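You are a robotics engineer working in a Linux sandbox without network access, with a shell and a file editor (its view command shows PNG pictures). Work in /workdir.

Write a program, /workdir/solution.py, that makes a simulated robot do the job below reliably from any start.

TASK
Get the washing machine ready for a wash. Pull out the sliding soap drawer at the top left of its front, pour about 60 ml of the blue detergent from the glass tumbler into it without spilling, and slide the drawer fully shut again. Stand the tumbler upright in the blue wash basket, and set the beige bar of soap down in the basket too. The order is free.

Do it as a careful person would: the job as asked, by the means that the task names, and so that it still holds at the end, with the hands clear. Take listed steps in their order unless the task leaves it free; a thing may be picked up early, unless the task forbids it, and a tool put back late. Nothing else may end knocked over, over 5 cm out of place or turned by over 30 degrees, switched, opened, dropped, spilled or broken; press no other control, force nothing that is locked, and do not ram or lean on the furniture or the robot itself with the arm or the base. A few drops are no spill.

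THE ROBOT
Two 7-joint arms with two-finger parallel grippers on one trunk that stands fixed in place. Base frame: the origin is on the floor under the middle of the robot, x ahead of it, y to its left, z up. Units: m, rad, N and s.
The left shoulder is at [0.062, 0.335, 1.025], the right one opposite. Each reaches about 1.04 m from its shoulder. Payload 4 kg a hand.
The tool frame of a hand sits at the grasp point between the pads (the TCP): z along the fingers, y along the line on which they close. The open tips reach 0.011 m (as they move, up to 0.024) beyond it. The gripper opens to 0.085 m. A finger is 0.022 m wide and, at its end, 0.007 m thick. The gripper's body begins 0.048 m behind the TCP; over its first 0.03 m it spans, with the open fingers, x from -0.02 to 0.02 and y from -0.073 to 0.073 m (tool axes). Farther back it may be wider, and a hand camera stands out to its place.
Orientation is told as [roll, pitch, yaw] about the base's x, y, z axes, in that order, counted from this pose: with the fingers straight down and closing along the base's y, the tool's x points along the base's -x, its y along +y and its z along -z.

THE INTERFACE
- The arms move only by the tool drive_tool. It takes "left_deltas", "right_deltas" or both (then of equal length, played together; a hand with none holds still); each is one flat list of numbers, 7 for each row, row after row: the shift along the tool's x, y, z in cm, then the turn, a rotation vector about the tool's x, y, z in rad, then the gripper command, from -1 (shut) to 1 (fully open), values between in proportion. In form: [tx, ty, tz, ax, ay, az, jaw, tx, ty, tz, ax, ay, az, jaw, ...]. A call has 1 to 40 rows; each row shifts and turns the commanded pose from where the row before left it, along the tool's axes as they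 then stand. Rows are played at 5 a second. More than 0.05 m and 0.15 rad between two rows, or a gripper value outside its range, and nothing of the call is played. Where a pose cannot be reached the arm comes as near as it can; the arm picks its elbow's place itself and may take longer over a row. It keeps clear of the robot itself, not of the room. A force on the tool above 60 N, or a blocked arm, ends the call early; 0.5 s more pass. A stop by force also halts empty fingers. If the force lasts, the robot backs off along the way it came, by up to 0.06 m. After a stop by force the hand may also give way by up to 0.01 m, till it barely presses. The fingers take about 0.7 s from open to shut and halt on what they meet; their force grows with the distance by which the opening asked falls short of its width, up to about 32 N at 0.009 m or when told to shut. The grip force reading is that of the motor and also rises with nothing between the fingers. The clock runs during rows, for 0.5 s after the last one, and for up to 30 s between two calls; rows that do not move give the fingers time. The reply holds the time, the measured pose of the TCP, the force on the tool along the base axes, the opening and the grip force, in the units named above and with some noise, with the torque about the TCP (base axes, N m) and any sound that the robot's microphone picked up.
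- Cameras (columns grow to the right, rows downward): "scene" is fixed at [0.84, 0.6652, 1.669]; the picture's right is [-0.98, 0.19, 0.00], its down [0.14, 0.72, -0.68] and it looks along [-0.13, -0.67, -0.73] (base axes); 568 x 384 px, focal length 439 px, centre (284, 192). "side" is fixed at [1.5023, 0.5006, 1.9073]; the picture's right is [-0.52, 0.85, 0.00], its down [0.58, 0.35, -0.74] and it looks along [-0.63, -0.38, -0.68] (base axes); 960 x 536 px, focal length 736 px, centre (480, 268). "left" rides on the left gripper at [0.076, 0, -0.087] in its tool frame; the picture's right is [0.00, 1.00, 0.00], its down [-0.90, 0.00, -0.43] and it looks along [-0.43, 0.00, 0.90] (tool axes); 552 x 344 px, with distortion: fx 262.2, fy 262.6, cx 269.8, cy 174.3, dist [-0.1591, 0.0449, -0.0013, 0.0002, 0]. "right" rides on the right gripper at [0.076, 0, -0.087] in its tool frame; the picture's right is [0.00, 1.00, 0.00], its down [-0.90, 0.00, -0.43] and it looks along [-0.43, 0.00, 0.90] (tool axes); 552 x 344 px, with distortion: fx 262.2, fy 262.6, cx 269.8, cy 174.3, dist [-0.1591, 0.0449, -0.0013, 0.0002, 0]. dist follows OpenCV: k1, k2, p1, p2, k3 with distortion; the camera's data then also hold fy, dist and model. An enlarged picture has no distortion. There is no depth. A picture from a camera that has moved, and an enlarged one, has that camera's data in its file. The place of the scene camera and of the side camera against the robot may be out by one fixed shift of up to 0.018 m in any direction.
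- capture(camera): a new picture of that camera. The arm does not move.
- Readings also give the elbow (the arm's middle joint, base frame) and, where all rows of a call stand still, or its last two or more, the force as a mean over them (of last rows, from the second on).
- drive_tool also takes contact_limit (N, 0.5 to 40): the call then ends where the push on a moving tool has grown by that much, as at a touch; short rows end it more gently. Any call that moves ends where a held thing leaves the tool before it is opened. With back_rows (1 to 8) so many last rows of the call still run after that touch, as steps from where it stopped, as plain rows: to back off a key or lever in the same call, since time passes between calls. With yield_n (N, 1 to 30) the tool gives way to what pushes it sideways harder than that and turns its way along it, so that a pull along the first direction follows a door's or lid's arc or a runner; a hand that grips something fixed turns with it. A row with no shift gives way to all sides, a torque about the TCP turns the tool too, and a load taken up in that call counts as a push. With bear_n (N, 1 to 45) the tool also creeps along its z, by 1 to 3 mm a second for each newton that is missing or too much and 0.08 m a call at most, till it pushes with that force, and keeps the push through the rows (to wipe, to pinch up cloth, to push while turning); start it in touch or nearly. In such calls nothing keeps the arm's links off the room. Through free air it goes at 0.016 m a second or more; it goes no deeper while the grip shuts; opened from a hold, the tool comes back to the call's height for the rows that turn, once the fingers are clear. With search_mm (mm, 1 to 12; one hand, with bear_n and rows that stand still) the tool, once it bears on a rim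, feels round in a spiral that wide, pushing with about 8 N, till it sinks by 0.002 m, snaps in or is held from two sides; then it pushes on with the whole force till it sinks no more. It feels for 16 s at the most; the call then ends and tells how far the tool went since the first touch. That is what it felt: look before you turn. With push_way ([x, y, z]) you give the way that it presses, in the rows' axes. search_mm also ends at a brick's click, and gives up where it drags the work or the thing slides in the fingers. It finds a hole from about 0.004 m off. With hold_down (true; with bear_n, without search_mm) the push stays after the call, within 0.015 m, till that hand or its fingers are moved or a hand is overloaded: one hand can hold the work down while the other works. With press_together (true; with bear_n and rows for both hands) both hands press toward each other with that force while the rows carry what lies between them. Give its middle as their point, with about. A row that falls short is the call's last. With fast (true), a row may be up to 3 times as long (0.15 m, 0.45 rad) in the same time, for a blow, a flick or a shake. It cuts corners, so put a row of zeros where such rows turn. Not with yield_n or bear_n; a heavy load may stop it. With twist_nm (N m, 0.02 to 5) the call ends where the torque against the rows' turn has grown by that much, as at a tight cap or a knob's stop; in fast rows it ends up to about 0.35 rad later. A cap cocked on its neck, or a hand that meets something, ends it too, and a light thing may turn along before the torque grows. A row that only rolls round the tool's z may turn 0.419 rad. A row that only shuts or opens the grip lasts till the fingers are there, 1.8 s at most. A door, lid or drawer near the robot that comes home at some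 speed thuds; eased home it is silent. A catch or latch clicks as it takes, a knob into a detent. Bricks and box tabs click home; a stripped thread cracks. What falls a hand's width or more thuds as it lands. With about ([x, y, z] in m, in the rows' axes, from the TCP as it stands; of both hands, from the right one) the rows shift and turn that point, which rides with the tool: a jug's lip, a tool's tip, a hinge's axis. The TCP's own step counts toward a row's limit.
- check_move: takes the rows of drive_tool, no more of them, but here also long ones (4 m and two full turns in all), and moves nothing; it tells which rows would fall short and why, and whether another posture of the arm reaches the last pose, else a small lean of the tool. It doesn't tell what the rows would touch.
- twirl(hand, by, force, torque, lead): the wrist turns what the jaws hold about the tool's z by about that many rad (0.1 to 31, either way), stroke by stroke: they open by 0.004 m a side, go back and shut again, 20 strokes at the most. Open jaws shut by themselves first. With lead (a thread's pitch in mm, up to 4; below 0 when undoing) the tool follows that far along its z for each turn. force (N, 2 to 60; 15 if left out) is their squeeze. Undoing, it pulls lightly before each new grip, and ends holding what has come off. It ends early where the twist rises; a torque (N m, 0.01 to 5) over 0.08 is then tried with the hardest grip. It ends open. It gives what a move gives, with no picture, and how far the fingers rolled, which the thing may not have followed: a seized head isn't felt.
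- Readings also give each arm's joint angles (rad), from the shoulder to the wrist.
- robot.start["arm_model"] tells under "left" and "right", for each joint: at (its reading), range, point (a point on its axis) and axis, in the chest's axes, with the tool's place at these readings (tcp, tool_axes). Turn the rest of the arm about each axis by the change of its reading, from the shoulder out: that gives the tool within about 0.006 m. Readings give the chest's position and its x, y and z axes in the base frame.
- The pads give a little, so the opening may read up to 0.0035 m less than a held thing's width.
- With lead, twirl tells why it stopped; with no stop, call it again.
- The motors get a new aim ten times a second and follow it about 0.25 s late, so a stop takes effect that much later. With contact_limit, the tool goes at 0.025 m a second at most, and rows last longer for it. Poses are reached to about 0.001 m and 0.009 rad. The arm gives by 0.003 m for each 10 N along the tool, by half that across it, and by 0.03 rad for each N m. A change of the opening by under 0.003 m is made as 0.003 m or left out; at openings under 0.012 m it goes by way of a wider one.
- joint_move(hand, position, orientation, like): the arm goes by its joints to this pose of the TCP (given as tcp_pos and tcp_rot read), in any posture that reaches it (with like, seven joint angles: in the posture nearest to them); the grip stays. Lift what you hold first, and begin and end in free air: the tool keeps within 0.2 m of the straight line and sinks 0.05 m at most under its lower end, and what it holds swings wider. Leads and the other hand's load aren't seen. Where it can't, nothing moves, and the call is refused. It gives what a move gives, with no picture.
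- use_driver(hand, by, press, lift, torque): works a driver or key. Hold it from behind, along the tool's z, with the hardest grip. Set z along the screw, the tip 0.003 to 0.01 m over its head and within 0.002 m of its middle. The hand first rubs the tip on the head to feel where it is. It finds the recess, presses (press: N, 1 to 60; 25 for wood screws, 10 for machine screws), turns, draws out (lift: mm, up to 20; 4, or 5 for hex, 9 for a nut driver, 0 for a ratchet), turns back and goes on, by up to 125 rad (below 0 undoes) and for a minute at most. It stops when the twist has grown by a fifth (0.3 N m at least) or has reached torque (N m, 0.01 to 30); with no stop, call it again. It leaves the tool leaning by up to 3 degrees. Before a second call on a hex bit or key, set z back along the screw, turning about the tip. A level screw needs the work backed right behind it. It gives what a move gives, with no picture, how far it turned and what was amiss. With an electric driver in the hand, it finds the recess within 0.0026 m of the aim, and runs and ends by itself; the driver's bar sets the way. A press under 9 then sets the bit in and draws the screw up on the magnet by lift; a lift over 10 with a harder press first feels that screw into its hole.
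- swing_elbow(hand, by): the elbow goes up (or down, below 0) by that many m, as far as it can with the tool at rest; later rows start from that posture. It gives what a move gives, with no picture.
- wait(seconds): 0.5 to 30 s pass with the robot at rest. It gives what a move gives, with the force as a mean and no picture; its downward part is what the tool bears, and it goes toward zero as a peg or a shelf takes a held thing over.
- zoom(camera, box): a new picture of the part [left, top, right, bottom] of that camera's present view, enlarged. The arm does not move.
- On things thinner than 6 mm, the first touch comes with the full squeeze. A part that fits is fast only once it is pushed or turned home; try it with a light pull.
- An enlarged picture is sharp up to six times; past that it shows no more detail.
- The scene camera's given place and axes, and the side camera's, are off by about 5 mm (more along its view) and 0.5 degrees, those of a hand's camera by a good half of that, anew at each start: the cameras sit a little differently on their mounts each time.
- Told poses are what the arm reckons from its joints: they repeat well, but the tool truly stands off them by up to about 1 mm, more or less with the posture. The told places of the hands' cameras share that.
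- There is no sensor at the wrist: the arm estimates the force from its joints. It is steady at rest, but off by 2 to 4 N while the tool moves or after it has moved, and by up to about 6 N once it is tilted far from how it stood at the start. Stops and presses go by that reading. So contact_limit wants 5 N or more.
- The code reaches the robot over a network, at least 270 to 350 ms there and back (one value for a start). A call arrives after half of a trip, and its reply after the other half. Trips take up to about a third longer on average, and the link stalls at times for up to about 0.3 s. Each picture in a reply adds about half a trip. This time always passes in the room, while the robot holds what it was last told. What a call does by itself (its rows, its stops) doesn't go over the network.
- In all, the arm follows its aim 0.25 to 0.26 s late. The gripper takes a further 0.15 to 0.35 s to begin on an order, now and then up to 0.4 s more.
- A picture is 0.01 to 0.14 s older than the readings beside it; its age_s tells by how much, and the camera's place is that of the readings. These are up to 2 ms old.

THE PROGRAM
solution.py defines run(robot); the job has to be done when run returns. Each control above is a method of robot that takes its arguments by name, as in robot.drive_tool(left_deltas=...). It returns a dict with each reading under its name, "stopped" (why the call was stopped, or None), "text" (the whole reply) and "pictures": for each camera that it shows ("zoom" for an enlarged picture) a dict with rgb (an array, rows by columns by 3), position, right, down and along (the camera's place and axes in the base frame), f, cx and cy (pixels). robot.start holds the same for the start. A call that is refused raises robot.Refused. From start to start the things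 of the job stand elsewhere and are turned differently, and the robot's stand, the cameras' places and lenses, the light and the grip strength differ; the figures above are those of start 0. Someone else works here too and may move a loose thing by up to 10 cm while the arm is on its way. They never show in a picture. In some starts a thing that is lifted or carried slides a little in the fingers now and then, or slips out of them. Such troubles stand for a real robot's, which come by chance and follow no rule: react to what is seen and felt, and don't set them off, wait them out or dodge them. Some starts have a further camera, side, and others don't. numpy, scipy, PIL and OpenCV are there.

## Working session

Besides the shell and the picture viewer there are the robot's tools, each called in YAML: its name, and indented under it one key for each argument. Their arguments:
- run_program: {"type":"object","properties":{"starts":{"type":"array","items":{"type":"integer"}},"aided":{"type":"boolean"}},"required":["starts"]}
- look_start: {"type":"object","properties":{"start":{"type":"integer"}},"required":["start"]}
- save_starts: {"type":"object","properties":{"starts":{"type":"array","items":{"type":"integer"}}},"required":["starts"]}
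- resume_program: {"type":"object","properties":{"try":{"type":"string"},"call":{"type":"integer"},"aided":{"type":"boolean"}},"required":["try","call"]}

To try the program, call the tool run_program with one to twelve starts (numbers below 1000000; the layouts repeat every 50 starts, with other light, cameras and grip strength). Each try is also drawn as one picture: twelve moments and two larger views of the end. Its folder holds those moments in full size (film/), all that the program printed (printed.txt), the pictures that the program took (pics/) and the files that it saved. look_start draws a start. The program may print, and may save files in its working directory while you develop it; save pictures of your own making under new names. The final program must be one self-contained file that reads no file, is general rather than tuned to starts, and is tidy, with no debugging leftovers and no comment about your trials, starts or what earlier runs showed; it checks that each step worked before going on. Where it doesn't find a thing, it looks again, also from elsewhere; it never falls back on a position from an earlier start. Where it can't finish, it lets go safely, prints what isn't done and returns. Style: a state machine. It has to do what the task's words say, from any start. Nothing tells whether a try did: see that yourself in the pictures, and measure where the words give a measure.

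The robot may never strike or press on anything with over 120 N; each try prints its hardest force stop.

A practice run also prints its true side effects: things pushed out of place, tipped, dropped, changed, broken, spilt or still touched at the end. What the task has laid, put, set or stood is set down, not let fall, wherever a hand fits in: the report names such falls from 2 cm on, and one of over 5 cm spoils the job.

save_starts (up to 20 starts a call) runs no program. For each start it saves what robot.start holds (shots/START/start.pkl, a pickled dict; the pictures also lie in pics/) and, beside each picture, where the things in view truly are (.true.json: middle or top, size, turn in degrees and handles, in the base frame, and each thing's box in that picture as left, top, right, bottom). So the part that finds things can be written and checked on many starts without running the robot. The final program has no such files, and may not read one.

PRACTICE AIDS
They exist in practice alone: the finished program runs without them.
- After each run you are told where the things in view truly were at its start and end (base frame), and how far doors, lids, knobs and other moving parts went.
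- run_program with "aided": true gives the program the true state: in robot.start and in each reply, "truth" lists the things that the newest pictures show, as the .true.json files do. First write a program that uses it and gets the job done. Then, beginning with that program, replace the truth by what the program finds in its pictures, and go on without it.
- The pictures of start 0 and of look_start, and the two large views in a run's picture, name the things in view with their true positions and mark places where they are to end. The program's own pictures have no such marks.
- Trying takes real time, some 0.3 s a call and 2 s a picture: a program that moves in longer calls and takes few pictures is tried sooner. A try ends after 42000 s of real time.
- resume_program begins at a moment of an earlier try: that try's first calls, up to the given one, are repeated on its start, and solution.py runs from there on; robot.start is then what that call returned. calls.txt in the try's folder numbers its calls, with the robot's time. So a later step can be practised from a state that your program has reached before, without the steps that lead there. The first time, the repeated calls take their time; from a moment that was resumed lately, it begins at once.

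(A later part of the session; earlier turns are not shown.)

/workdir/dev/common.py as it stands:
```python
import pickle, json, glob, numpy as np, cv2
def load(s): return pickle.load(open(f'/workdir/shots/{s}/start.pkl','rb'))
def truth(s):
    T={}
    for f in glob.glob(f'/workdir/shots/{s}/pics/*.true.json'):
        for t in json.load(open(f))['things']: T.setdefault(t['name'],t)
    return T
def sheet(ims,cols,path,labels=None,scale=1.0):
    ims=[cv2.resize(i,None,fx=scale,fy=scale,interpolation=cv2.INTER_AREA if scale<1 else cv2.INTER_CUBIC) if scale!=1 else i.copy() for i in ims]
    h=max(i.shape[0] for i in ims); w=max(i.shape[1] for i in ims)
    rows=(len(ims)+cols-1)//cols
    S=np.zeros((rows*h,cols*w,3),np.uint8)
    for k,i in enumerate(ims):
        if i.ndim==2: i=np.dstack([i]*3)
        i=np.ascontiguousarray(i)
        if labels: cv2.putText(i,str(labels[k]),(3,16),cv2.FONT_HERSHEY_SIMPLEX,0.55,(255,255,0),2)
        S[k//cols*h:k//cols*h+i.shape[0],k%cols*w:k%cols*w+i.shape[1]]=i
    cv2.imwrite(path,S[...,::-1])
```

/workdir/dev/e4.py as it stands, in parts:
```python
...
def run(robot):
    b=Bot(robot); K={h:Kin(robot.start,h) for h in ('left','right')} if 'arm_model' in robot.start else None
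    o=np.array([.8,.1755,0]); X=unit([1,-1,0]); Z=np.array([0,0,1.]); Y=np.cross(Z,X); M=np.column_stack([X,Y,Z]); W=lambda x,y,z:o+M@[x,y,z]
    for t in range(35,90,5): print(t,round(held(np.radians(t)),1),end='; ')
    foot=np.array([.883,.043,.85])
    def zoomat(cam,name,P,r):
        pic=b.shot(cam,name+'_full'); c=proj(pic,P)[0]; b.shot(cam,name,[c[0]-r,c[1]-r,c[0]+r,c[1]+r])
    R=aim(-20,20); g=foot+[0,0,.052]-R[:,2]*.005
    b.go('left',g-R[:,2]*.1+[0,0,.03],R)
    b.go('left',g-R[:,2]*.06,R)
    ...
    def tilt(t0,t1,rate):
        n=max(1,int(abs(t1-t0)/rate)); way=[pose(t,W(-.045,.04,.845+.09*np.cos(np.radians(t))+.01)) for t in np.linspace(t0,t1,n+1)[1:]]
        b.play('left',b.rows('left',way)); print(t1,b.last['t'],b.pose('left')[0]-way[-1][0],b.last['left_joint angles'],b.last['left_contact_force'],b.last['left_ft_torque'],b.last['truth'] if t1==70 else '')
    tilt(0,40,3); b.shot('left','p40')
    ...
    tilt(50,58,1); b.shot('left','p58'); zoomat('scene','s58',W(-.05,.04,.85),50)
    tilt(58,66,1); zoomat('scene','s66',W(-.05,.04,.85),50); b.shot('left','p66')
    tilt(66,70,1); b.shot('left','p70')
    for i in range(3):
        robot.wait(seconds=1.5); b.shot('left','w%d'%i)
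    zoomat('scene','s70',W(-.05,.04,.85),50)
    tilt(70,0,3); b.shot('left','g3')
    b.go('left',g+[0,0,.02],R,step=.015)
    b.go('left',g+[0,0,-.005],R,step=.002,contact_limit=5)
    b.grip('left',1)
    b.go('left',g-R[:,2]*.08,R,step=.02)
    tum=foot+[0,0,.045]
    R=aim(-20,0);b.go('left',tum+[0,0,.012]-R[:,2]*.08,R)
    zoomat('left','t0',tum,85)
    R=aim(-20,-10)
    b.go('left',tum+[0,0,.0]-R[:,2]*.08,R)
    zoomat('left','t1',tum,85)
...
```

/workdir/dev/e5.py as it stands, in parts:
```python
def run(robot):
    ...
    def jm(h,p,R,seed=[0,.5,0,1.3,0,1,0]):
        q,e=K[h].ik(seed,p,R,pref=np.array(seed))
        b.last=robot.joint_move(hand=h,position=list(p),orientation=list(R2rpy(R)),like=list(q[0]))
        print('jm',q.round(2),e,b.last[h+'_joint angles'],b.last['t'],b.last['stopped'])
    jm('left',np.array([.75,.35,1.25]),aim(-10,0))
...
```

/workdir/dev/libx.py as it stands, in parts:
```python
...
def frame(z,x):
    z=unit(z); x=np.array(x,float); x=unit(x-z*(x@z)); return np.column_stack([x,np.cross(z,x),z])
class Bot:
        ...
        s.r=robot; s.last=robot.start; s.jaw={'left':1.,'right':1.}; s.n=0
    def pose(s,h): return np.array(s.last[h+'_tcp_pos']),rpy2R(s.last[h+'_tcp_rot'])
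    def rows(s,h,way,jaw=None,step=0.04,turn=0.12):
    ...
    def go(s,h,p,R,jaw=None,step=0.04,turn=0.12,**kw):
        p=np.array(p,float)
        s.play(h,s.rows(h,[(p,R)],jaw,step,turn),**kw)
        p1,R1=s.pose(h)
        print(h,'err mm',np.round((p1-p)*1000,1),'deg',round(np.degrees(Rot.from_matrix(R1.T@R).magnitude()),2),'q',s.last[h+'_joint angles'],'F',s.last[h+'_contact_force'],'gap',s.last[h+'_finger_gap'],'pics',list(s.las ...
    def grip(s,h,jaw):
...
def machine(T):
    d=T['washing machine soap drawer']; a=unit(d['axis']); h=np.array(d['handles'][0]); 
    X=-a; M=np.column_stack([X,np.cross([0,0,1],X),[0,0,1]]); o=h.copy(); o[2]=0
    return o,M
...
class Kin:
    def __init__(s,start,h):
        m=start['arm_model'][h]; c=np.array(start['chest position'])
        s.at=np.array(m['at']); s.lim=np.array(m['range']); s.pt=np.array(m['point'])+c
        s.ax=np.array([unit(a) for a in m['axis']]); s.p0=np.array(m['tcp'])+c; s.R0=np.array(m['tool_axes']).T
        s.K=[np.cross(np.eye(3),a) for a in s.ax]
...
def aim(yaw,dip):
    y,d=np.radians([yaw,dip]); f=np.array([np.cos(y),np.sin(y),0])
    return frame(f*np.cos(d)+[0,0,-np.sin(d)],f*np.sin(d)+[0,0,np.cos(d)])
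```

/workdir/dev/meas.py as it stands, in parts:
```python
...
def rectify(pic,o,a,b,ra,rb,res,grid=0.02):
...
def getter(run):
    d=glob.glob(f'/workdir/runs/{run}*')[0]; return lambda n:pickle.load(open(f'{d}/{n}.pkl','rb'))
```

View /workdir/dev/a.png

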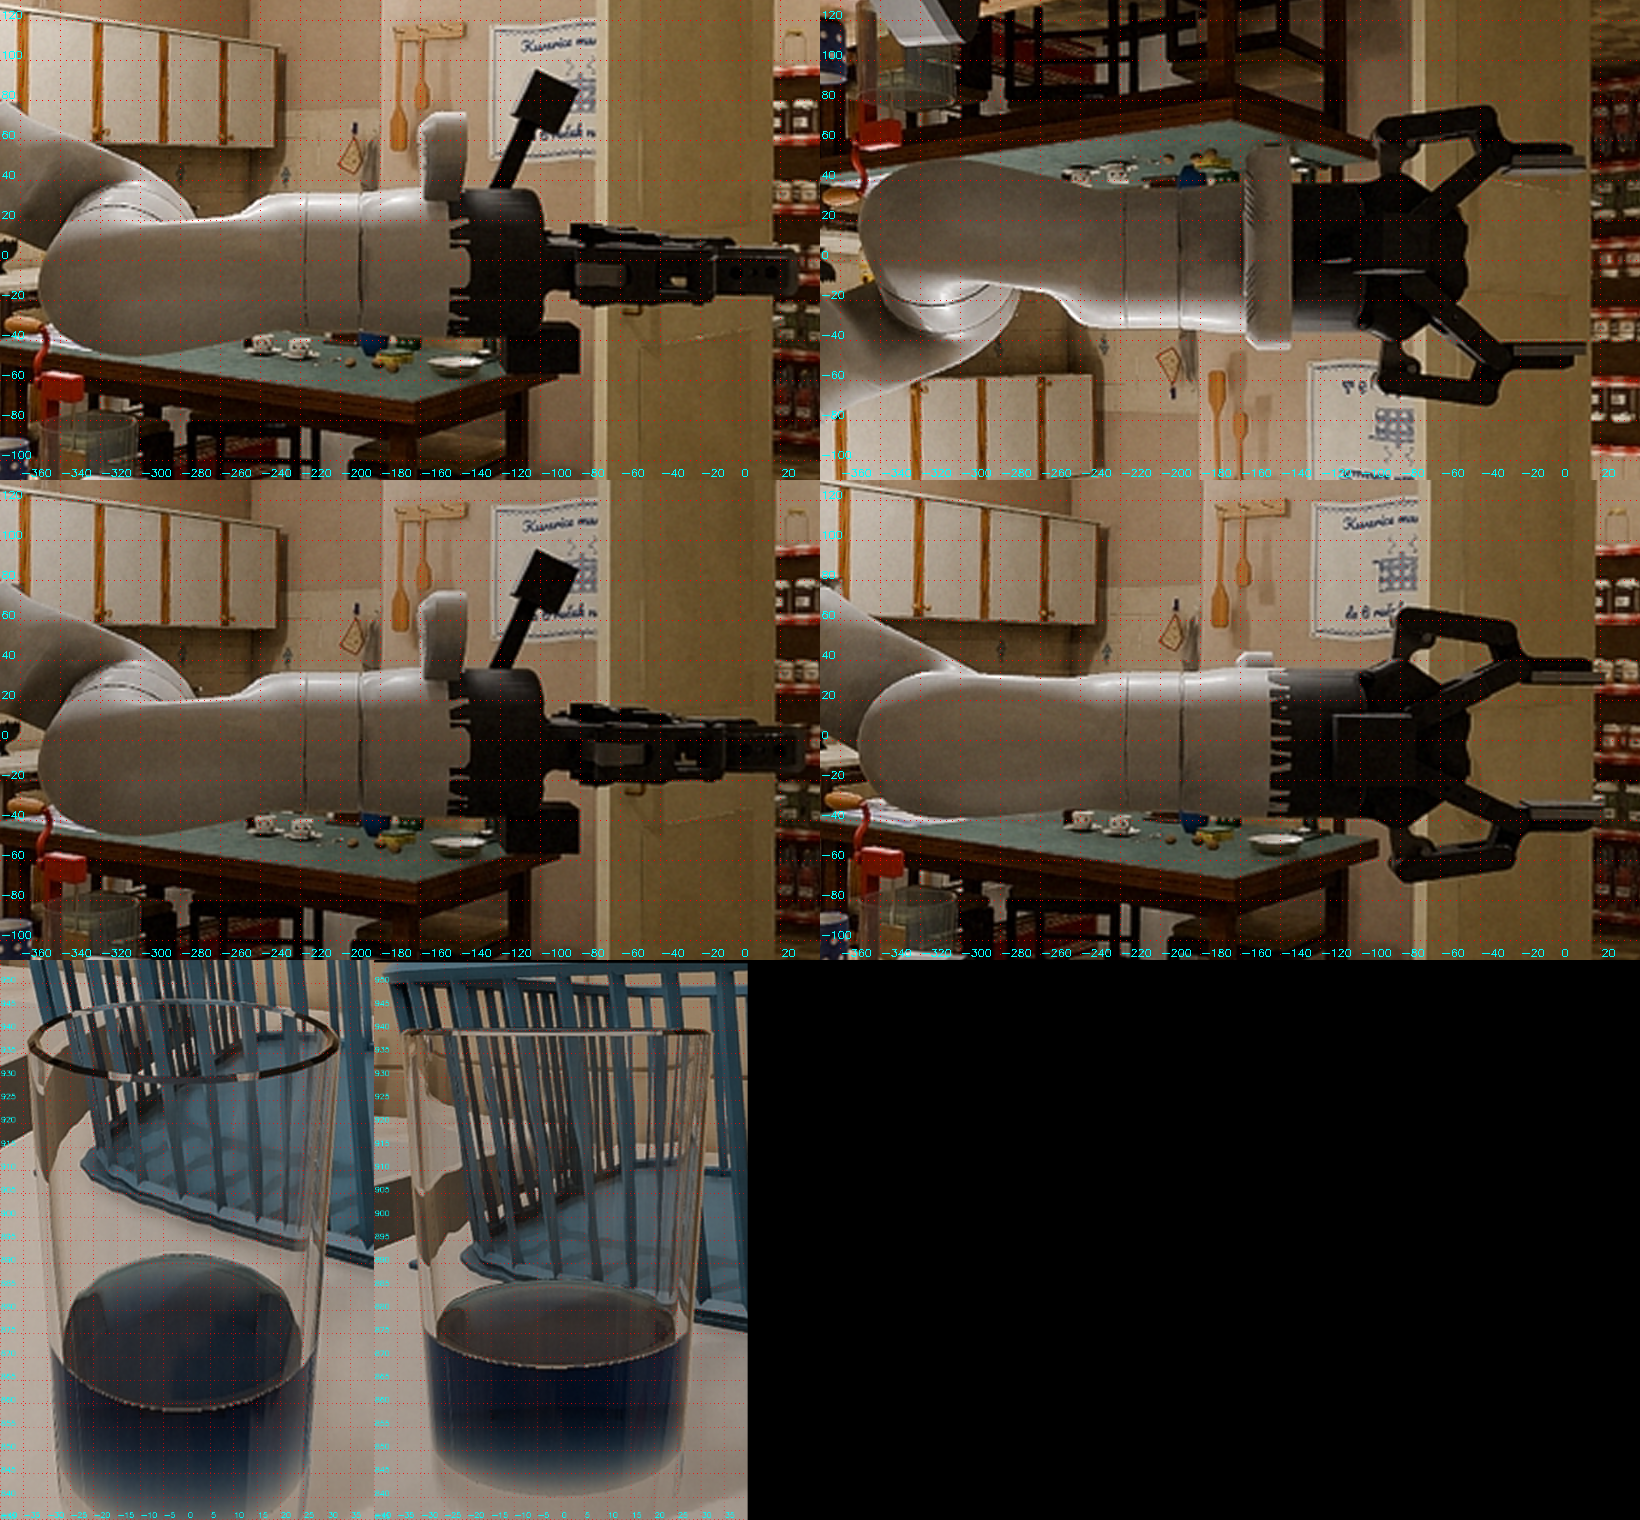

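```bash
cd /workdir/dev; python3 -c "
from meas import *
f=getter('005')
o,M=machine(truth(0)); X,Y,Z=M.T
y=np.radians(41); a=np.array([np.cos(y),np.sin(y),0]); b=np.cross(Z,a); c=np.array([.993,-.133,0])
ims=[rectify(f('top2'),c+Z*z,a,b,(.2,-.2),(.15,-.15),.0007,.02) for z in (.957,.855)]
ims+=[rectify(load(31)['pictures']['side'],Z*.74,np.array([0,1.,0]),np.array([1.,0,0]),(-.57,.57),(-.3,.3),.002,.1)]
ims+=[rectify(load(3)['pictures']['scene'],Z*.74,np.array([0,1.,0]),np.array([1.,0,0]),(-.57,.57),(-.3,.3),.002,.1)]
o,M=machine(truth(4)); X,Y,Z=M.T
ims+=[rectify(load(4)['pictures']['scene'],o+Z*z,X,Y,(.7,-.7),(-1.6,-.5),.0025,.1) for z in (.79,.9)]
sheet(ims,3,'a.png')"
```

```text
(no output)
```

View /workdir/dev/a.png

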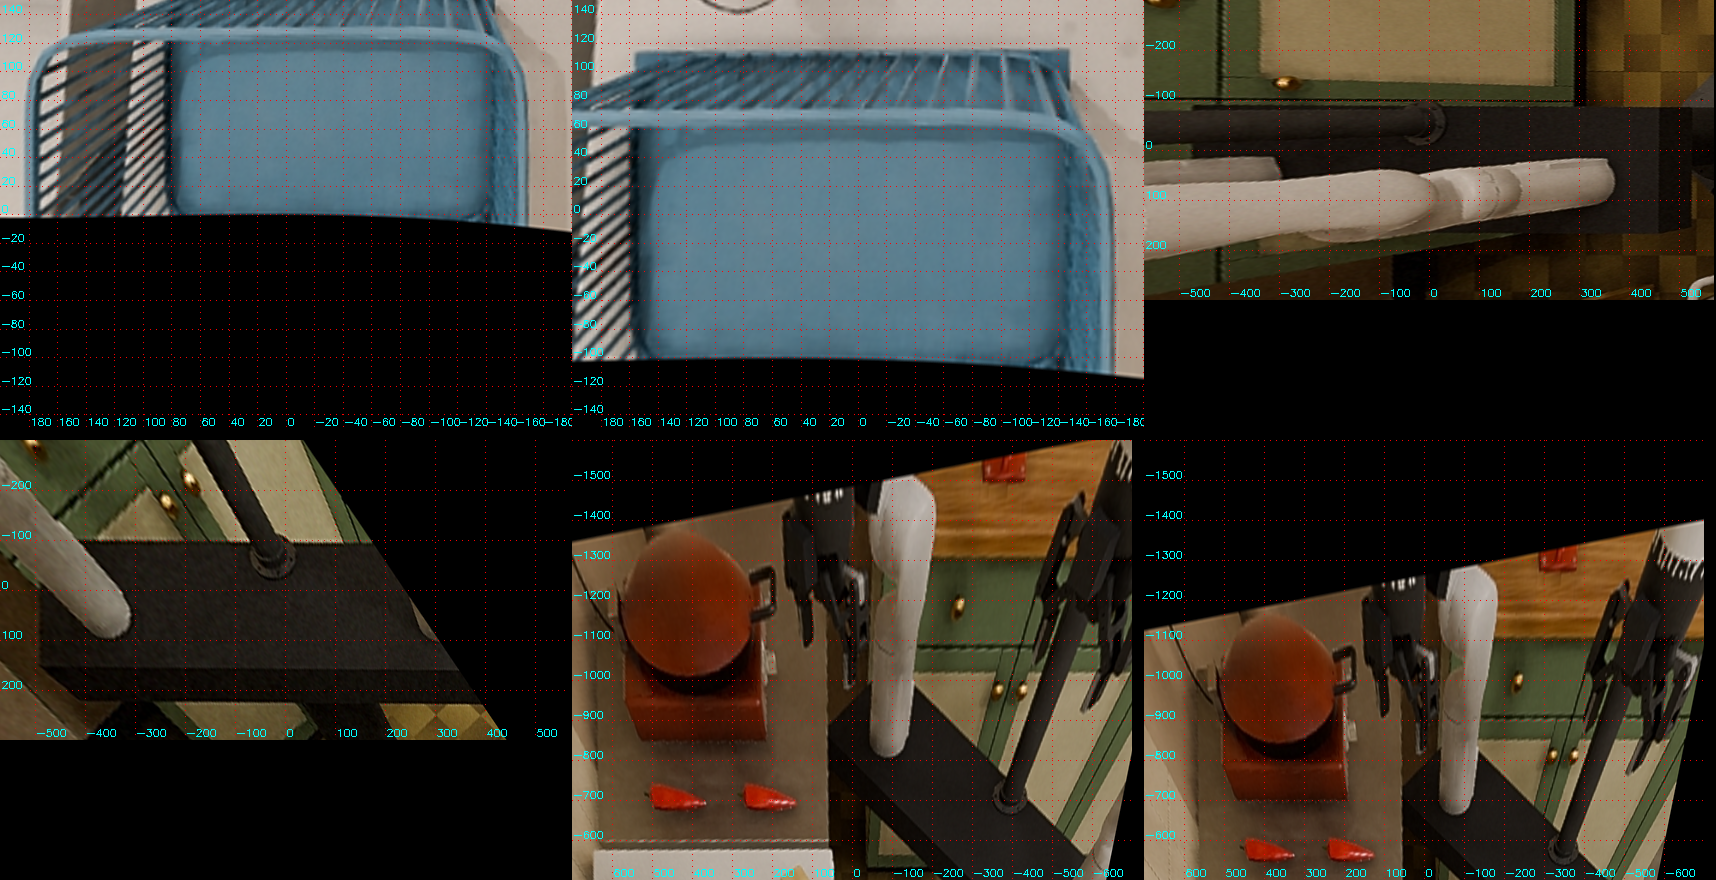

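```bash
mkdir -p /workdir/src; cd /workdir/src; cat > p0_head.py <<'E'
"""Get the washing machine ready for a wash.

A state machine (class Job) finds the machine and the things on its top, sets the soap
down in the basket, pulls the soap drawer out, pours the dose into the main compartment,
gauges what is left in the tumbler, shuts the drawer and stands the tumbler in the basket.

Poses are 4 x 4 matrices in the base frame, often in batches.  The machine's frame lies
on the floor under the middle of the shut handle's face: x into the machine, y to the left.
Loose things have their frame in the middle of their underside.
"""
import itertools
from types import SimpleNamespace

import cv2
import numpy as np
from scipy.optimize import brentq, least_squares, minimize
from scipy.spatial.transform import Rotation

HANDS = ("left", "right")
DEG = np.pi / 180

# The machine, in its own frame.
TOP = 0.85
TOP_X, TOP_Y = (0.024, 0.575), (-0.488, 0.110)
HANDLE_Z, HANDLE_HEIGHT = 0.7535, 0.024
DRAWER_TOP, DRAWER_BOX_X = 0.825, 0.049
MAIN_COMPARTMENT_Y = 0.042

# The loose things.
SOAP = (0.085, 0.055, 0.040)
BASKET_RIM, BASKET_BASE = (0.171, 0.131), (0.152, 0.113)    # half sizes
BASKET_HEIGHT, BASKET_FLOOR, BASKET_CORNER = 0.11, 0.006, 0.05
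GLASS_HEIGHT, GLASS_FLOOR, GLASS_WALL = 0.09, 0.006, 0.002
GLASS_RADII = (0.026, 0.0325)                               # outside, at foot and rim

DOSE_ML, DOSE_SLACK_ML = 60.0, 6.0
LIP_HEAD = 0.0033       # detergent stops running while it still stands this far over the lip

# The hand.
FULL_GAP = 0.085
WRIST_TO_TCP = 0.3095
ROW_S = 0.2


class Trouble(Exception):
    """A step did not work; the state machine decides how to go on."""


class Slipped(Trouble):
    """The held thing has left the fingers."""


# --------------------------------------------------------------------------- geometry

def shift(x=0.0, y=0.0, z=0.0):
    x, y, z = np.broadcast_arrays(x, y, z)
    pose = np.tile(np.eye(4), x.shape + (1, 1))
    pose[..., 0, 3], pose[..., 1, 3], pose[..., 2, 3] = x, y, z
    return pose


def turn(axis, angle):
    angle = np.asarray(angle, float)
    i, j = {"x": (1, 2), "y": (2, 0), "z": (0, 1)}[axis]
    pose = np.tile(np.eye(4), angle.shape + (1, 1))
    pose[..., i, i] = pose[..., j, j] = np.cos(angle)
    pose[..., j, i], pose[..., i, j] = np.sin(angle), -np.sin(angle)
    return pose


def planar(x, y, yaw=0.0, z=0.0):
    return shift(x, y, z) @ turn("z", yaw)


def pointing(heading, dip):
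    """Tool turn with the fingers along a heading, dipped below level, the camera on top."""
    level = np.array([[0, 0, 1, 0], [0, -1, 0, 0], [1, 0, 0, 0], [0, 0, 0, 1.0]])
    return turn("z", heading) @ turn("y", dip) @ level


def inv(pose):
    return np.linalg.inv(pose)


def place_of(pose):
    return pose[..., :3, 3]


def yaw_of(pose):
    return np.arctan2(pose[..., 1, 0], pose[..., 0, 0])


def bearing(origin, target):
    return np.arctan2(target[..., 1] - origin[..., 1], target[..., 0] - origin[..., 0])


def apply(pose, points):
    """Points (..., n, 3) carried by poses (..., 4, 4)."""
    return np.asarray(points) @ np.swapaxes(pose[..., :3, :3], -1, -2) + pose[..., None, :3, 3]


def norm(vectors):
    return np.linalg.norm(vectors, axis=-1)


def unit(vectors):
    return vectors / norm(vectors)[..., None]


def wrap(angle):
    return (angle + np.pi) % (2 * np.pi) - np.pi


def rotvec(matrix):
    flat = Rotation.from_matrix(matrix.reshape(-1, 3, 3)).as_rotvec()
    return flat.reshape(matrix.shape[:-1])


def apart(a, b):
    """Distance and angle between poses."""
    cos = ((a[..., :3, :3] * b[..., :3, :3]).sum((-1, -2)) - 1) / 2
    return norm(place_of(a) - place_of(b)), np.arccos(np.clip(cos, -1, 1))


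def blend(a, b, shares):
    """Poses (..., len(shares), 4, 4) on the straight way from a to b."""
    shares = np.asarray(shares)[:, None]
    spin = rotvec(np.swapaxes(a[..., :3, :3], -1, -2) @ b[..., :3, :3])[..., None, :] * shares
    way = shift(z=np.zeros(spin.shape[:-1]))
    part = Rotation.from_rotvec(spin.reshape(-1, 3)).as_matrix().reshape(spin.shape + (3,))
    way[..., :3, :3] = a[..., None, :3, :3] @ part
    way[..., :3, 3] = place_of(a)[..., None, :] + (place_of(b) - place_of(a))[..., None, :] * shares
    return way


def sequence(*poses):
    """Key poses (n, k, 4, 4) from k batches of poses."""
    return np.stack(np.broadcast_arrays(*(np.reshape(p, (-1, 4, 4)) for p in poses)), axis=1)


def options(**choices):
    """Every combination of the given choices, as arrays by name."""
    mesh = np.meshgrid(*choices.values(), indexing="ij")
    return SimpleNamespace(**{name: m.ravel() for name, m in zip(choices, mesh)})


def shortfall(value, wanted):
    return np.clip(1 - value / wanted, 0, None) ** 2

E
cat > p1_arm.py <<'E'

# --------------------------------------------------------------------------- arms and room

class Arm:
    """Kinematics of one arm, for batches of postures."""

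    def __init__(self, model, chest):
        self.at = np.array(model["at"])
        self.low, self.high = np.array(model["range"]).T
        self.points = np.array(model["point"]) + chest
        self.axes = unit(np.array(model["axis"]))
        self.tool = shift(*(np.array(model["tcp"]) + chest))
        self.tool[:3, :3] = Rotation.from_matrix(np.array(model["tool_axes"]).T).as_matrix()
        tool, points, axes = self.forward(np.zeros((1, 7)))
        self.signs = np.sign(axes[0].sum(1))
        self.straight_tool = tool[0, :3, :3]
        self.shoulder = np.array([*points[0, 0, :2], points[0, 1, 2]])
        self.upper, self.fore = np.diff(points[0, [1, 3, 5], 2])

    def forward(self, q):
        """Tool poses, and a point and the axis of every joint."""
        rot, offset = np.tile(np.eye(3), (len(q), 1, 1)), np.zeros((len(q), 3))
        points, axes = [], []
        for point, axis, angle in zip(self.points, self.axes, (q - self.at).T[..., None, None]):
            points.append(rot @ point + offset)
            axes.append(rot @ axis)
            k = np.cross(np.eye(3), axis)
            rot = rot @ (np.eye(3) + np.sin(angle) * k + (1 - np.cos(angle)) * (k @ k))
            offset = points[-1] - rot @ point
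        moved = shift(*offset.T)
        moved[:, :3, :3] = rot
        return moved @ self.tool, np.stack(points, 1), np.stack(axes, 1)

    def pursue(self, q, target, rounds):
        """Least joint motion towards the target poses, which is how the arm itself moves."""
        for _ in range(rounds):
            tool, points, axes = self.forward(q)
            jac = np.concatenate([np.cross(axes, place_of(tool)[:, None] - points), 0.3 * axes], 2)
            spin = np.cross(tool[:, :3, :3], target[..., :3, :3], axis=-2).sum(-1) / 2
            miss = np.concatenate([place_of(target) - place_of(tool), 0.3 * spin], 1)
            gram = jac.transpose(0, 2, 1) @ jac + 2e-5 * np.eye(6)
            q = q + np.clip((jac @ np.linalg.solve(gram, miss[..., None]))[..., 0], -0.4, 0.4)
        return q

    def stretch(self, poses):
        """Distance from the shoulder to the wrist."""
        return norm(place_of(poses) - WRIST_TO_TCP * poses[..., :3, 2] - self.shoulder)

    def postures(self, poses, swivel, flip):
        """Joint angles for poses, the elbow swung from its top place, the wrist either way."""
        line = place_of(poses) - WRIST_TO_TCP * poses[:, :3, 2] - self.shoulder
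        span = np.clip(norm(line), 0.2, self.upper + self.fore - 1e-3)
        side = unit(np.cross([0, 0, 1.0], line))
        out = (np.cos(swivel)[:, None] * np.cross(unit(line), side) + np.sin(swivel)[:, None] * side)
        cos = (self.upper ** 2 + span ** 2 - self.fore ** 2) / (2 * self.upper * span)
        upper = cos[:, None] * unit(line) + np.sqrt(1 - cos ** 2)[:, None] * out
        hinge = np.cross(out, unit(line))
        elbow = np.stack([np.cross(hinge, upper), hinge, upper], -1)
        bend = np.arccos((span ** 2 - self.upper ** 2 - self.fore ** 2) / (2 * self.upper * self.fore))
        forearm = elbow @ turn("y", bend)[:, :3, :3]
        wrist = forearm.transpose(0, 2, 1) @ poses[:, :3, :3] @ self.straight_tool.T

        def angles(rot, sign):
            return [np.arctan2(sign * rot[:, 1, 2], sign * rot[:, 0, 2]),
                    sign * np.arccos(np.clip(rot[:, 2, 2], -1, 1)),
                    np.arctan2(sign * rot[:, 2, 1], -sign * rot[:, 2, 0])]

        ahead = np.where((upper * line)[:, :2].sum(1) >= 0, 1, -1)
        q = np.stack(angles(elbow, ahead) + [bend] + angles(wrist, flip), 1) * self.signs
        return self.pursue(q, poses, 4)

    def joint_room(self, q):
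        return np.minimum(q - self.low, self.high - q).min(-1)

    @staticmethod
    def links(points):
        """Middles of spheres along the upper arm and the forearm."""
        shoulder, elbow, wrist = (points[..., i, None, :] for i in (1, 3, 5))
        upper = shoulder + (elbow - shoulder) * np.array([[0.52], [0.68], [0.84], [1.0]])
        return np.concatenate([upper, elbow + (wrist - elbow) * np.arange(1, 6)[:, None] / 6], -2)


def tip_reach(gap):
    """How far the finger tips stand out beyond the TCP."""
    return 0.024 - 0.013 * (gap / FULL_GAP) ** 2.6


def hand_spheres(gap, held_gap=None):
    """The hand as spheres in the tool frame: x, y, z, radius, wanted clearance."""
    tip = tip_reach(gap if held_gap is None else held_gap)
    spheres = [(0, 0, -0.31, 0.052, 0.04), (0, 0, -0.27, 0.044, 0.03), (0, 0, -0.09, 0.03, 0.02),
               (-0.043, 0, -0.091, 0.02, 0.02), (-0.043, 0, -0.109, 0.02, 0.02),
               (0.08, 0, -0.097, 0.024, 0.02)]
    spheres += [(0, 0, z, 0.039, 0.02) for z in np.linspace(-0.24, -0.12, 6)]
    for s in (-1, 1):
        spheres += [(0.055, s * 0.026, -0.148, 0.026, 0.02), (0, s * 0.015, -0.07, 0.024, 0.02),
                    (0, s * (0.038 + 0.22 * gap), -0.078, 0.021, 0.02),
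                    (0, s * (gap / 2 + 0.014), tip - 0.055, 0.021, 0.015),
                    (0, s * (gap / 2 + 0.005), tip - 0.026, 0.013, 0.01)]
        spheres += [(x, s * (gap / 2 + 0.004), tip - 0.006, 0.0075, 0.008) for x in (-0.005, 0.005)]
    return np.array(spheres)


def box_distance(points, low, high):
    out = np.maximum(np.subtract(low, points), points - high)
    return norm(np.maximum(out, 0)) + np.minimum(out.max(-1), 0)


class World:
    """What is known of the room and the things, and how far points are from them."""

    # Keep-out boxes (low corner, high corner) in the machine's frame.
    ROOM = [((TOP_X[0], TOP_Y[0], 0), (TOP_X[1], TOP_Y[1], TOP)),       # the machine
            ((-0.008, -0.215, 0.75), (0.03, -0.16, 0.805)),             # its dial
            ((-0.035, -0.43, 0), (0.03, 0.05, 0.675)),                  # its door
            ((0.58, -2, 0), (2, 2, 3)),                                 # the wall
            ((0.27, -2, 1.39), (1, 0.02, 3)),                           # the wall cupboard
            ((0.22, 0.22, 0.85), (1, 2, 3)),                            # heater and taps
            ((-0.03, 0.16, 0), (1, 2, 0.89)),                           # the sink
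            ((0.03, -2, 0), (1, -0.5, 0.85)),                           # the side table
            ((0.08, -2, 0), (1, -0.74, 1.05))]                          # what stands on it
    # The robot's own beam, column, mast and arm bases, and all behind it, in the base frame.
    BODY = [((-0.11, -0.5, 0.65), (0.175, 0.5, 0.75)), ((-0.12, -0.12, 0), (0.12, 0.12, 0.7)),
            ((-0.1, -0.04, 0), (-0.02, 0.04, 2)), ((-2, -2, 0), (-0.2, 2, 3)),
            ((0.01, 0.275, 0), (0.11, 0.385, 1.07)), ((0.01, -0.385, 0), (0.11, -0.275, 1.07))]

    def __init__(self):
        self.machine = self.basket = self.soap = self.glass = None
        self.soap_size = SOAP
        self.drawer_out = 0.0

    def basket_distance(self, points):
        local = apply(inv(self.basket), points)
        up = np.clip(local[..., 2:] / BASKET_HEIGHT, 0, 1)
        half = np.add(BASKET_BASE, up * np.subtract(BASKET_RIM, BASKET_BASE)) - 0.005
        out = np.abs(local[..., :2]) - half + BASKET_CORNER
        wall = norm(np.maximum(out, 0)) + np.minimum(out.max(-1), 0) - BASKET_CORNER
        wall_distance = np.hypot(wall, np.maximum(local[..., 2] - BASKET_HEIGHT + 0.004, 0)) - 0.005
        return wall_distance, wall

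    def things_distance(self, points, skip=()):
        near = np.full(points.shape[:-1], 1.0)
        if self.basket is not None:
            near = np.minimum(near, self.basket_distance(points)[0])
        if self.soap is not None and "soap" not in skip:
            x, y, z = self.soap_size
            local = apply(inv(self.soap), points)
            near = np.minimum(near, box_distance(local, (-x / 2, -y / 2, 0), (x / 2, y / 2, z)))
        if self.glass is not None and "glass" not in skip:
            local = points - place_of(self.glass)
            out = np.stack([norm(local[..., :2]) - GLASS_RADII[1], local[..., 2] - GLASS_HEIGHT], -1)
            near = np.minimum(near, norm(np.maximum(out, 0)) + np.minimum(out.max(-1), 0))
        return near

    def distance(self, points, skip=()):
        room = list(self.ROOM)
        if "drawer" not in skip:
            room += [((TOP_X[0] - self.drawer_out, -0.107, 0.725), (0.03, 0.107, DRAWER_TOP)),
                     ((-self.drawer_out, -0.063, 0.74), (0.03, 0.063, 0.767))]
        near = self.things_distance(points, skip).ravel()
        flat = points.reshape(-1, 3)
        for boxes, local in ((room, apply(inv(self.machine), flat)), (self.BODY, flat)):
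            for low, high in boxes:
                close = np.flatnonzero(((local > np.subtract(low, 0.12)) & (local < np.add(high, 0.12))).all(1))
                near[close] = np.minimum(near[close], box_distance(local[close], low, high))
        return near.reshape(points.shape[:-1])


# --------------------------------------------------------------------------- moving

class Mover:
    """Plans motions of the arms within their joints' ranges and clear of the room, and plays them."""

    DOWN = np.diag([-1.0, 1.0, -1.0])       # the tool's axes at orientation [0, 0, 0]
    LINK_RADIUS = 0.058

    def __init__(self, robot, world):
        self.robot, self.world, self.reading = robot, world, robot.start
        chest = np.array(robot.start["chest position"])
        self.arms = {hand: Arm(robot.start["arm_model"][hand], chest) for hand in HANDS}
        self.aim = {hand: self.pose(hand) for hand in HANDS}
        self.jaw = {hand: 1.0 for hand in HANDS}
        self.random = np.random.default_rng(0)

    def pose(self, hand):
        pose = shift(*self.reading[hand + "_tcp_pos"])
        pose[:3, :3] = Rotation.from_euler("xyz", self.reading[hand + "_tcp_rot"]).as_matrix() @ self.DOWN
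        return pose

    def joints(self, hand):
        return np.array(self.reading[hand + "_joint angles"])

    def gap(self, hand):
        return self.reading[hand + "_finger_gap"]

    def force(self, hand):
        return np.array(self.reading[hand + "_contact_force"])

    # ---- costs: infinite where a motion is not possible, near zero where it has room to spare

    @staticmethod
    def crowding(clear, wanted):
        """Cost of the clearances (n, steps, spheres)."""
        least = clear.min(1)
        cost = shortfall(least, wanted)
        return np.where((least < 0.2 * wanted).any(1), np.inf, 3 * cost.max(1) + 0.3 * cost.sum(1))

    def other_arm_distance(self, hand, points):
        other = HANDS[hand == "left"]
        tool, joints, _ = self.arms[other].forward(self.joints(other)[None])
        near = np.full(points.shape[:-1], 1.0)
        for a, b, radius in ((joints[0, 1], joints[0, 3], 0.07), (joints[0, 3], joints[0, 5], 0.07),
                             (joints[0, 5], place_of(tool[0]), 0.1)):
            share = np.clip((points - a) @ (b - a) / ((b - a) @ (b - a)), 0, 1)
            near = np.minimum(near, norm(points - a - share[..., None] * (b - a)) - radius)
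        return near

    def hand_cost(self, poses, spheres, skip=()):
        points = apply(poses, spheres[:, :3])
        return self.crowding(self.world.distance(points, skip) - spheres[:, 3], spheres[:, 4])

    def reach_cost(self, hand, poses):
        arm = self.arms[hand]
        stretch = arm.stretch(poses)
        spare = arm.upper + arm.fore - stretch.max(1)
        cost = 3 * shortfall(spare, 0.04) + 2 * shortfall(stretch.min(1) - 0.25, 0.1)
        return np.where((spare < 0.003) | (stretch.min(1) < 0.26), np.inf, cost)

    def posture_cost(self, hand, q, spheres):
        """Cost of sequences of postures (n, steps, 7), and their tool poses."""
        arm = self.arms[hand]
        tool, joints, _ = arm.forward(q.reshape(-1, 7))
        tool = tool.reshape(q.shape[:2] + (4, 4))
        links = arm.links(joints).reshape(q.shape[:2] + (-1, 3))
        clear = np.minimum(self.world.distance(links), self.other_arm_distance(hand, links))
        cost = self.crowding(clear - self.LINK_RADIUS, 0.05)
        cost += self.crowding(self.other_arm_distance(hand, apply(tool, spheres[:, :3])) - spheres[:, 3], 0.06)
        room = arm.joint_room(q).min(1)
        return np.where(room < 0.08, np.inf, cost + 4 * shortfall(room, 0.45)), tool

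    # ---- planning

    def plan(self, keys, cost, spheres, hands=HANDS, skip=(), from_here=False, load=None):
        """The best of the options keys (n, k, 4, 4): which hand, which option, which first posture.

        from_here: the hand goes on from where it is; else it may first travel to any posture.
        load: the spheres of a held thing, in the tool frame.
        """
        cost = np.broadcast_to(cost, len(keys))
        ranked = []
        for hand in hands:
            total = cost + self.reach_cost(hand, keys)
            fit = np.flatnonzero(np.isfinite(total))
            fit = fit[np.argsort(total[fit])[:2500]]
            if len(fit):
                total[fit] += self.hand_cost(keys[fit], spheres, skip)
                ranked += [(total[i], hand, i) for i in fit if np.isfinite(total[i])]
        ranked.sort()
        batch = 150 if from_here else 20
        found = []
        for first in range(0, min(len(ranked), 12 * batch), batch):
            if found and min(f[0] for f in found) < ranked[first][0] + 0.15 + first / batch * 0.15:
                break
            for hand in hands:
                picks = np.array([i for _, h, i in ranked[first:first + batch] if h == hand], int)
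                if len(picks):
                    found += self.rehearse(hand, keys, picks, cost, spheres, skip, from_here, load)
        for total, hand, index, q in sorted(found, key=lambda f: f[0])[:15]:
            way = None if from_here else self.way_to(hand, q)
            if from_here or way is not None:
                return SimpleNamespace(hand=hand, index=index, keys=keys[index], way=way, cost=total)
        raise Trouble("no clear way for the arm")

    def rehearse(self, hand, keys, picks, cost, spheres, skip, from_here, load):
        """Follow the picked options as the arm would; gives (cost, hand, option, first posture)."""
        arm, keys = self.arms[hand], keys[picks]
        if from_here:
            keys = np.concatenate([np.broadcast_to(self.aim[hand], keys[:, :1].shape), keys], 1)
        path = [keys[:, :1]]
        for a, b in zip(keys.swapaxes(0, 1), keys.swapaxes(0, 1)[1:]):
            far, angle = apart(a, b)
            steps = int(max(far.max() / 0.025, angle.max() / 0.12)) + 1
            path.append(blend(a, b, np.arange(1, steps + 1) / steps))
        path = np.concatenate(path, 1)
        ahead = path[:, 1:] if from_here else path
        base = cost[picks] + self.hand_cost(ahead, spheres, skip) + self.reach_cost(hand, ahead)
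        if load is not None:
            clear = self.world.things_distance(apply(ahead, load[:, :3]), skip) - load[:, 3]
            base += self.crowding(clear, load[:, 4])
        usable = np.flatnonzero(np.isfinite(base))
        if not len(usable):
            return []
        if from_here:
            which, q = usable, np.tile(self.joints(hand), (len(usable), 1))
        else:
            o = options(which=usable, swivel=np.arange(-75, 76, 25) * DEG, flip=(1, -1))
            which, q = o.which, arm.postures(path[o.which, 0], o.swivel, o.flip)
        postures = []
        for targets in path[which].swapaxes(0, 1):
            q = arm.pursue(q, targets, 2)
            postures.append(q)
        postures = np.stack(postures, 1)
        total, tool = self.posture_cost(hand, postures[:, 1:] if from_here else postures, spheres)
        far, angle = apart(tool, ahead[which])
        total += base[which] + np.where((far + 0.3 * angle).max(1) > 0.004, np.inf, 0)
        if path.shape[1] > 1:
            far, angle = apart(path[which, 1:], path[which, :-1])
            haste = np.abs(np.diff(postures, axis=1)).max(2) / (far / 0.3 + angle + 0.02)
            total += 0.1 * np.clip(haste.max(1) - 2, 0, None) ** 2
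        if not from_here:
            change = np.abs(postures[:, 0] - self.joints(hand))
            total += 0.03 * change.sum(1) + 0.15 * o.swivel ** 2
        return [(t, hand, picks[w], p[0]) for t, w, p in zip(total, which, postures) if np.isfinite(t)]

    def way_to(self, hand, goal):
        """Postures to pass on the way to a goal posture, or None."""
        arm, start = self.arms[hand], self.joints(hand)
        spheres = hand_spheres(FULL_GAP)
        spheres[:, 4] += 0.02
        shares = np.linspace(0, 1, 21)[1:, None]
        for count, spread in ((1, 0.0), (120, 0.35), (300, 0.7)):
            vias = (start + goal) / 2 + spread * self.random.standard_normal((count, 1, 7))
            vias = np.clip(vias, arm.low + 0.2, arm.high - 0.2) if spread else vias
            q = np.concatenate([start + (vias - start) * shares, vias + (goal - vias) * shares], 1)
            q[:, :, :] = np.clip(q, arm.low + 0.1, arm.high - 0.1)
            cost, tool = self.posture_cost(hand, q, spheres)
            clear = self.world.distance(apply(tool, spheres[:, :3])) - spheres[:, 3]
            from_ends = np.minimum(apart(tool, self.pose(hand))[0], apart(tool, tool[:, -1:])[0])
            needed = np.minimum(0.002 + 0.3 * from_ends, 0.04)
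            cost = np.where((clear.min(2) < needed).any(1), np.inf, cost)
            cost += 0.2 * np.abs(np.diff(q, axis=1)).sum((1, 2))
            if np.isfinite(cost.min()):
                return [vias[cost.argmin(), 0], goal] if spread else [goal]
        return None

    # ---- acting

    def travel(self, hand, way):
        """Go by the joints, in hops so short that the tool keeps near their straight lines."""
        arm = self.arms[hand]
        for goal in way:
            start = self.joints(hand)
            postures = start + (goal - start) * np.linspace(0, 1, 25)[:, None]
            tools = arm.forward(postures)[0]
            first = 0
            while first < 24:
                for last in range(24, first, -1):
                    line = np.linspace(place_of(tools[first]), place_of(tools[last]), last - first + 1)
                    if norm(line - place_of(tools[first:last + 1])).max() < 0.04:
                        break
                self.hop(hand, tools[last], postures[last])
                first = last

    def hop(self, hand, pose, posture):
        rot = pose[:3, :3] @ self.DOWN
        yaw = np.arctan2(rot[1, 0], rot[0, 0])
        rest = turn("z", -yaw)[:3, :3] @ rot
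        angles = [np.arctan2(-rest[1, 2], rest[1, 1]), np.arctan2(-rest[2, 0], rest[0, 0]), yaw]
        try:
            self.reading = self.robot.joint_move(hand=hand, position=place_of(pose).tolist(),
                                                 orientation=[float(a) for a in angles],
                                                 like=posture.tolist())
        except self.robot.Refused as refusal:
            raise Trouble(f"a move by the joints was refused ({refusal})")
        self.aim[hand] = pose
        self.settle(hand)
        if self.reading["stopped"]:
            raise Trouble(self.reading["stopped"])

    def settle(self, hand):
        """Take the measured pose for the commanded one where the two have parted."""
        far, angle = apart(self.aim[hand], self.pose(hand))
        if self.reading["stopped"] or far > 0.002 or angle > 0.014:
            self.aim[hand] = self.pose(hand)
        return far, angle

    def drive(self, hand, keys, speed=0.12, spin=0.5, **feel):
        """Go straight through key poses, easing in and out.  Gives whether a touch ended the move."""
        poses = [self.aim[hand]]
        for key in np.reshape(keys, (-1, 4, 4)):
            far, angle = apart(poses[-1], key)
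            steps = int(max(far / speed, angle / spin) / ROW_S) + 1
            poses += list(blend(poses[-1], key, np.arange(1, steps + 1) / steps))
        while len(poses) > 1:
            part, poses = poses[:39], poses[min(38, len(poses) - 1):]
            part.insert(1, blend(part[0], part[1], [0.35])[0])
            part.insert(-1, blend(part[-2], part[-1], [0.65])[0])
            steps = inv(np.array(part[:-1])) @ np.array(part[1:])
            rows = np.column_stack([100 * place_of(steps), rotvec(steps[:, :3, :3]),
                                    np.full(len(steps), self.jaw[hand])])
            self.reading = self.robot.drive_tool(**{hand + "_deltas": rows.ravel().tolist()}, **feel)
            self.aim[hand] = part[-1]
            far, angle = self.settle(hand)
            stopped = self.reading["stopped"]
            if stopped and "contact_limit" in feel and "as much as was asked" in stopped:
                return True
            if stopped:
                raise Trouble(stopped)
            if far > 0.012 or angle > 0.07:
                raise Trouble("the arm fell short of its aim")
        return False

    def set_gap(self, hand, gap):
        """Open or shut the fingers; gives the opening that they reach."""
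        self.jaw[hand] = float(np.clip(2 * gap / FULL_GAP - 1, -1, 1))
        self.reading = self.robot.drive_tool(**{hand + "_deltas": [0.0] * 6 + [self.jaw[hand]]})
        return self.gap(hand)

    def wait(self, seconds):
        self.reading = self.robot.wait(seconds=seconds)

E
```

```text
(no output)
```

```bash
cd /workdir/src; cat > p3_ways.py <<'E'

# --------------------------------------------------------------------------- detergent

def inner_radius(height):
    return np.interp(height, (0, GLASS_HEIGHT), GLASS_RADII) - GLASS_WALL


def volume_ml(level):
    """What the upright tumbler holds up to a level over its foot."""
    heights = np.linspace(GLASS_FLOOR, level, 100)
    return 1e6 * np.trapezoid(np.pi * inner_radius(heights) ** 2, heights)


def retained_ml(tilt, head=LIP_HEAD):
    """What stays in the tumbler at a tilt, standing `head` over the lip."""
    heights = np.linspace(GLASS_FLOOR, GLASS_HEIGHT, 200)
    radius = inner_radius(heights)
    shore = radius[-1] - (GLASS_HEIGHT - heights) / np.tan(tilt) - head / np.sin(tilt)
    cut = np.clip(shore / radius, -1, 1)
    return 1e6 * np.trapezoid(radius ** 2 * (np.arccos(cut) - cut * np.sqrt(1 - cut ** 2)), heights)


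def tilt_to_keep(ml, head=LIP_HEAD):
    low, high = 5 * DEG, 100 * DEG
    ml = np.clip(ml, retained_ml(high, head) + 0.01, retained_ml(low, head) - 0.01)
    return brentq(lambda tilt: retained_ml(tilt, head) - ml, low, high)


# --------------------------------------------------------------------------- ways of doing the steps

def glass_spheres():
    return np.array([(0, 0, 0.01, 0.028, 0.02), (0, 0, 0.045, 0.03, 0.02), (0, 0, 0.08, 0.033, 0.02)])


def soap_spheres(size):
    return np.array([(sx * (size[0] / 2 - 0.008), sy * (size[1] / 2 - 0.008), z, 0.01, 0.02)
                     for sx in (-1, 0, 1) for sy in (-1, 1) for z in (0.008, size[2] - 0.008)])


def carried(spheres, in_hand):
    """A thing's spheres in the tool frame, given the thing's pose there."""
    return np.column_stack([apply(in_hand, spheres[:, :3]), spheres[:, 3:]])


def glass_grip(dip):
    """The tool in the tumbler's frame: the steeper the fingers, the nearer the rim."""
    height = np.interp(dip, np.array([25, 35, 45]) * DEG, (0.052, 0.068, 0.073))
    return shift(z=height) @ pointing(0.0, dip) @ shift(z=-0.005)


def soap_grip(size, dip, rear):
    """The tool in the soap's frame, `rear` behind its middle."""
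    return shift(-rear, 0, size[2] - 0.010) @ pointing(0.0, dip)


def handle_grip(skew, camera_side):
    """Level fingers that close up and down, skewed against the drawer's run, at the handle's height."""
    return shift(z=HANDLE_Z) @ pointing(skew, 0.0) @ turn("z", camera_side * np.pi / 2)


def tips_ahead(skew, gap):
    """How far the finger tips stand ahead of the TCP along the drawer's run."""
    return tip_reach(gap) * np.cos(skew) + 0.011 * np.abs(np.sin(skew))


class Ways:
    """The possible ways of each step, as key poses of the tool with a cost for each."""

    def __init__(self, mover, world):
        self.mover, self.world = mover, world

    def headings(self, step, spread=100):
        return yaw_of(self.world.machine) + np.arange(-spread, spread + 1, step) * DEG

    def rest(self, hand):
        """Poses beside the shoulder, away from the work."""
        shoulder = self.mover.arms[hand].shoulder
        o = options(heading=np.sign(shoulder[1]) * np.arange(0, 101, 10) * DEG, out=(0.3, 0.38), z=(1.2, 1.3))
        poses = planar(*shoulder[:2], o.heading, o.z) @ shift(o.out) @ pointing(0.0, 70 * DEG)
        work = apply(self.world.machine, [(-0.2, 0, 0), (0.1, -0.35, 0), (0.35, -0.2, 0)])
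        away = norm(place_of(poses)[:, None, :2] - work[:, :2]).min(1)
        return sequence(poses), 5 * shortfall(away, 0.7)

    def views(self, points, distances, elevations, camera):
        """Poses that show the points to the hand's camera; `camera` is its place in the tool frame."""
        o = options(heading=self.headings(15, 120), distance=distances,
                    elevation=np.array(elevations) * DEG, lean=np.array([5, 15, 25]) * DEG)
        eye = planar(*points.mean(0)[:2], o.heading, points.mean(0)[2]) @ turn("y", o.elevation) @ shift(-o.distance)
        poses = shift(*place_of(eye).T) @ pointing(o.heading, o.elevation - o.lean) @ shift(*-place_of(camera))
        local = apply(inv(poses @ camera), points)
        hidden = 1 - in_plain_view(local[..., 0] / local[..., 2], local[..., 1] / local[..., 2]).mean(1)
        order = (o.distance != distances[0]) + 1.0 * (o.elevation != elevations[0] * DEG)
        return sequence(poses), 8 * hidden + 0.3 * order, place_of(eye)

    # ---- basket

    def basket_options(self, grips, grip_cost, thing, hand_shape, hands, keep):
        """Poses in the basket for a thing, with `grips` the possible tool poses in its frame.

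        Gives the thing's pose, the grip's number and the cost of the `keep` best for each grip.
        """
        o = options(x=np.arange(-7, 8) * 0.015, y=np.arange(-5, 6) * 0.014, heading=self.headings(10))
        spots = place_of(self.world.basket @ shift(o.x, o.y, BASKET_FLOOR))
        poses = planar(spots[:, 0], spots[:, 1], o.heading, spots[:, 2])
        clear = self.world.things_distance(apply(poses, thing[:, :3]), ("glass",) + self.in_hand) - thing[:, 3]
        room = self.mover.crowding(clear[:, None], thing[:, 4])
        found = []
        for number, grip in enumerate(grips):
            tools = sequence(poses @ grip)
            reach = np.min([self.mover.reach_cost(hand, tools) + 0.3 * wrap(
                o.heading - bearing(self.mover.arms[hand].shoulder, spots)) ** 2 for hand in hands], 0)
            cost = room + reach + grip_cost[number]
            fit = np.flatnonzero(np.isfinite(cost))
            if len(fit):
                cost[fit] += self.mover.hand_cost(tools[fit], hand_shape, ("soap", "glass"))
                fit = fit[np.argsort(cost[fit])[:keep]]
                found += [(poses[i], number, cost[i], cost[i] - reach[i]) for i in fit if np.isfinite(cost[i])]
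        if not found:
            raise Trouble("no place in the basket is within reach")
        return [np.array(column) for column in zip(*found)]

E
echo
```

```text
(no output)
```

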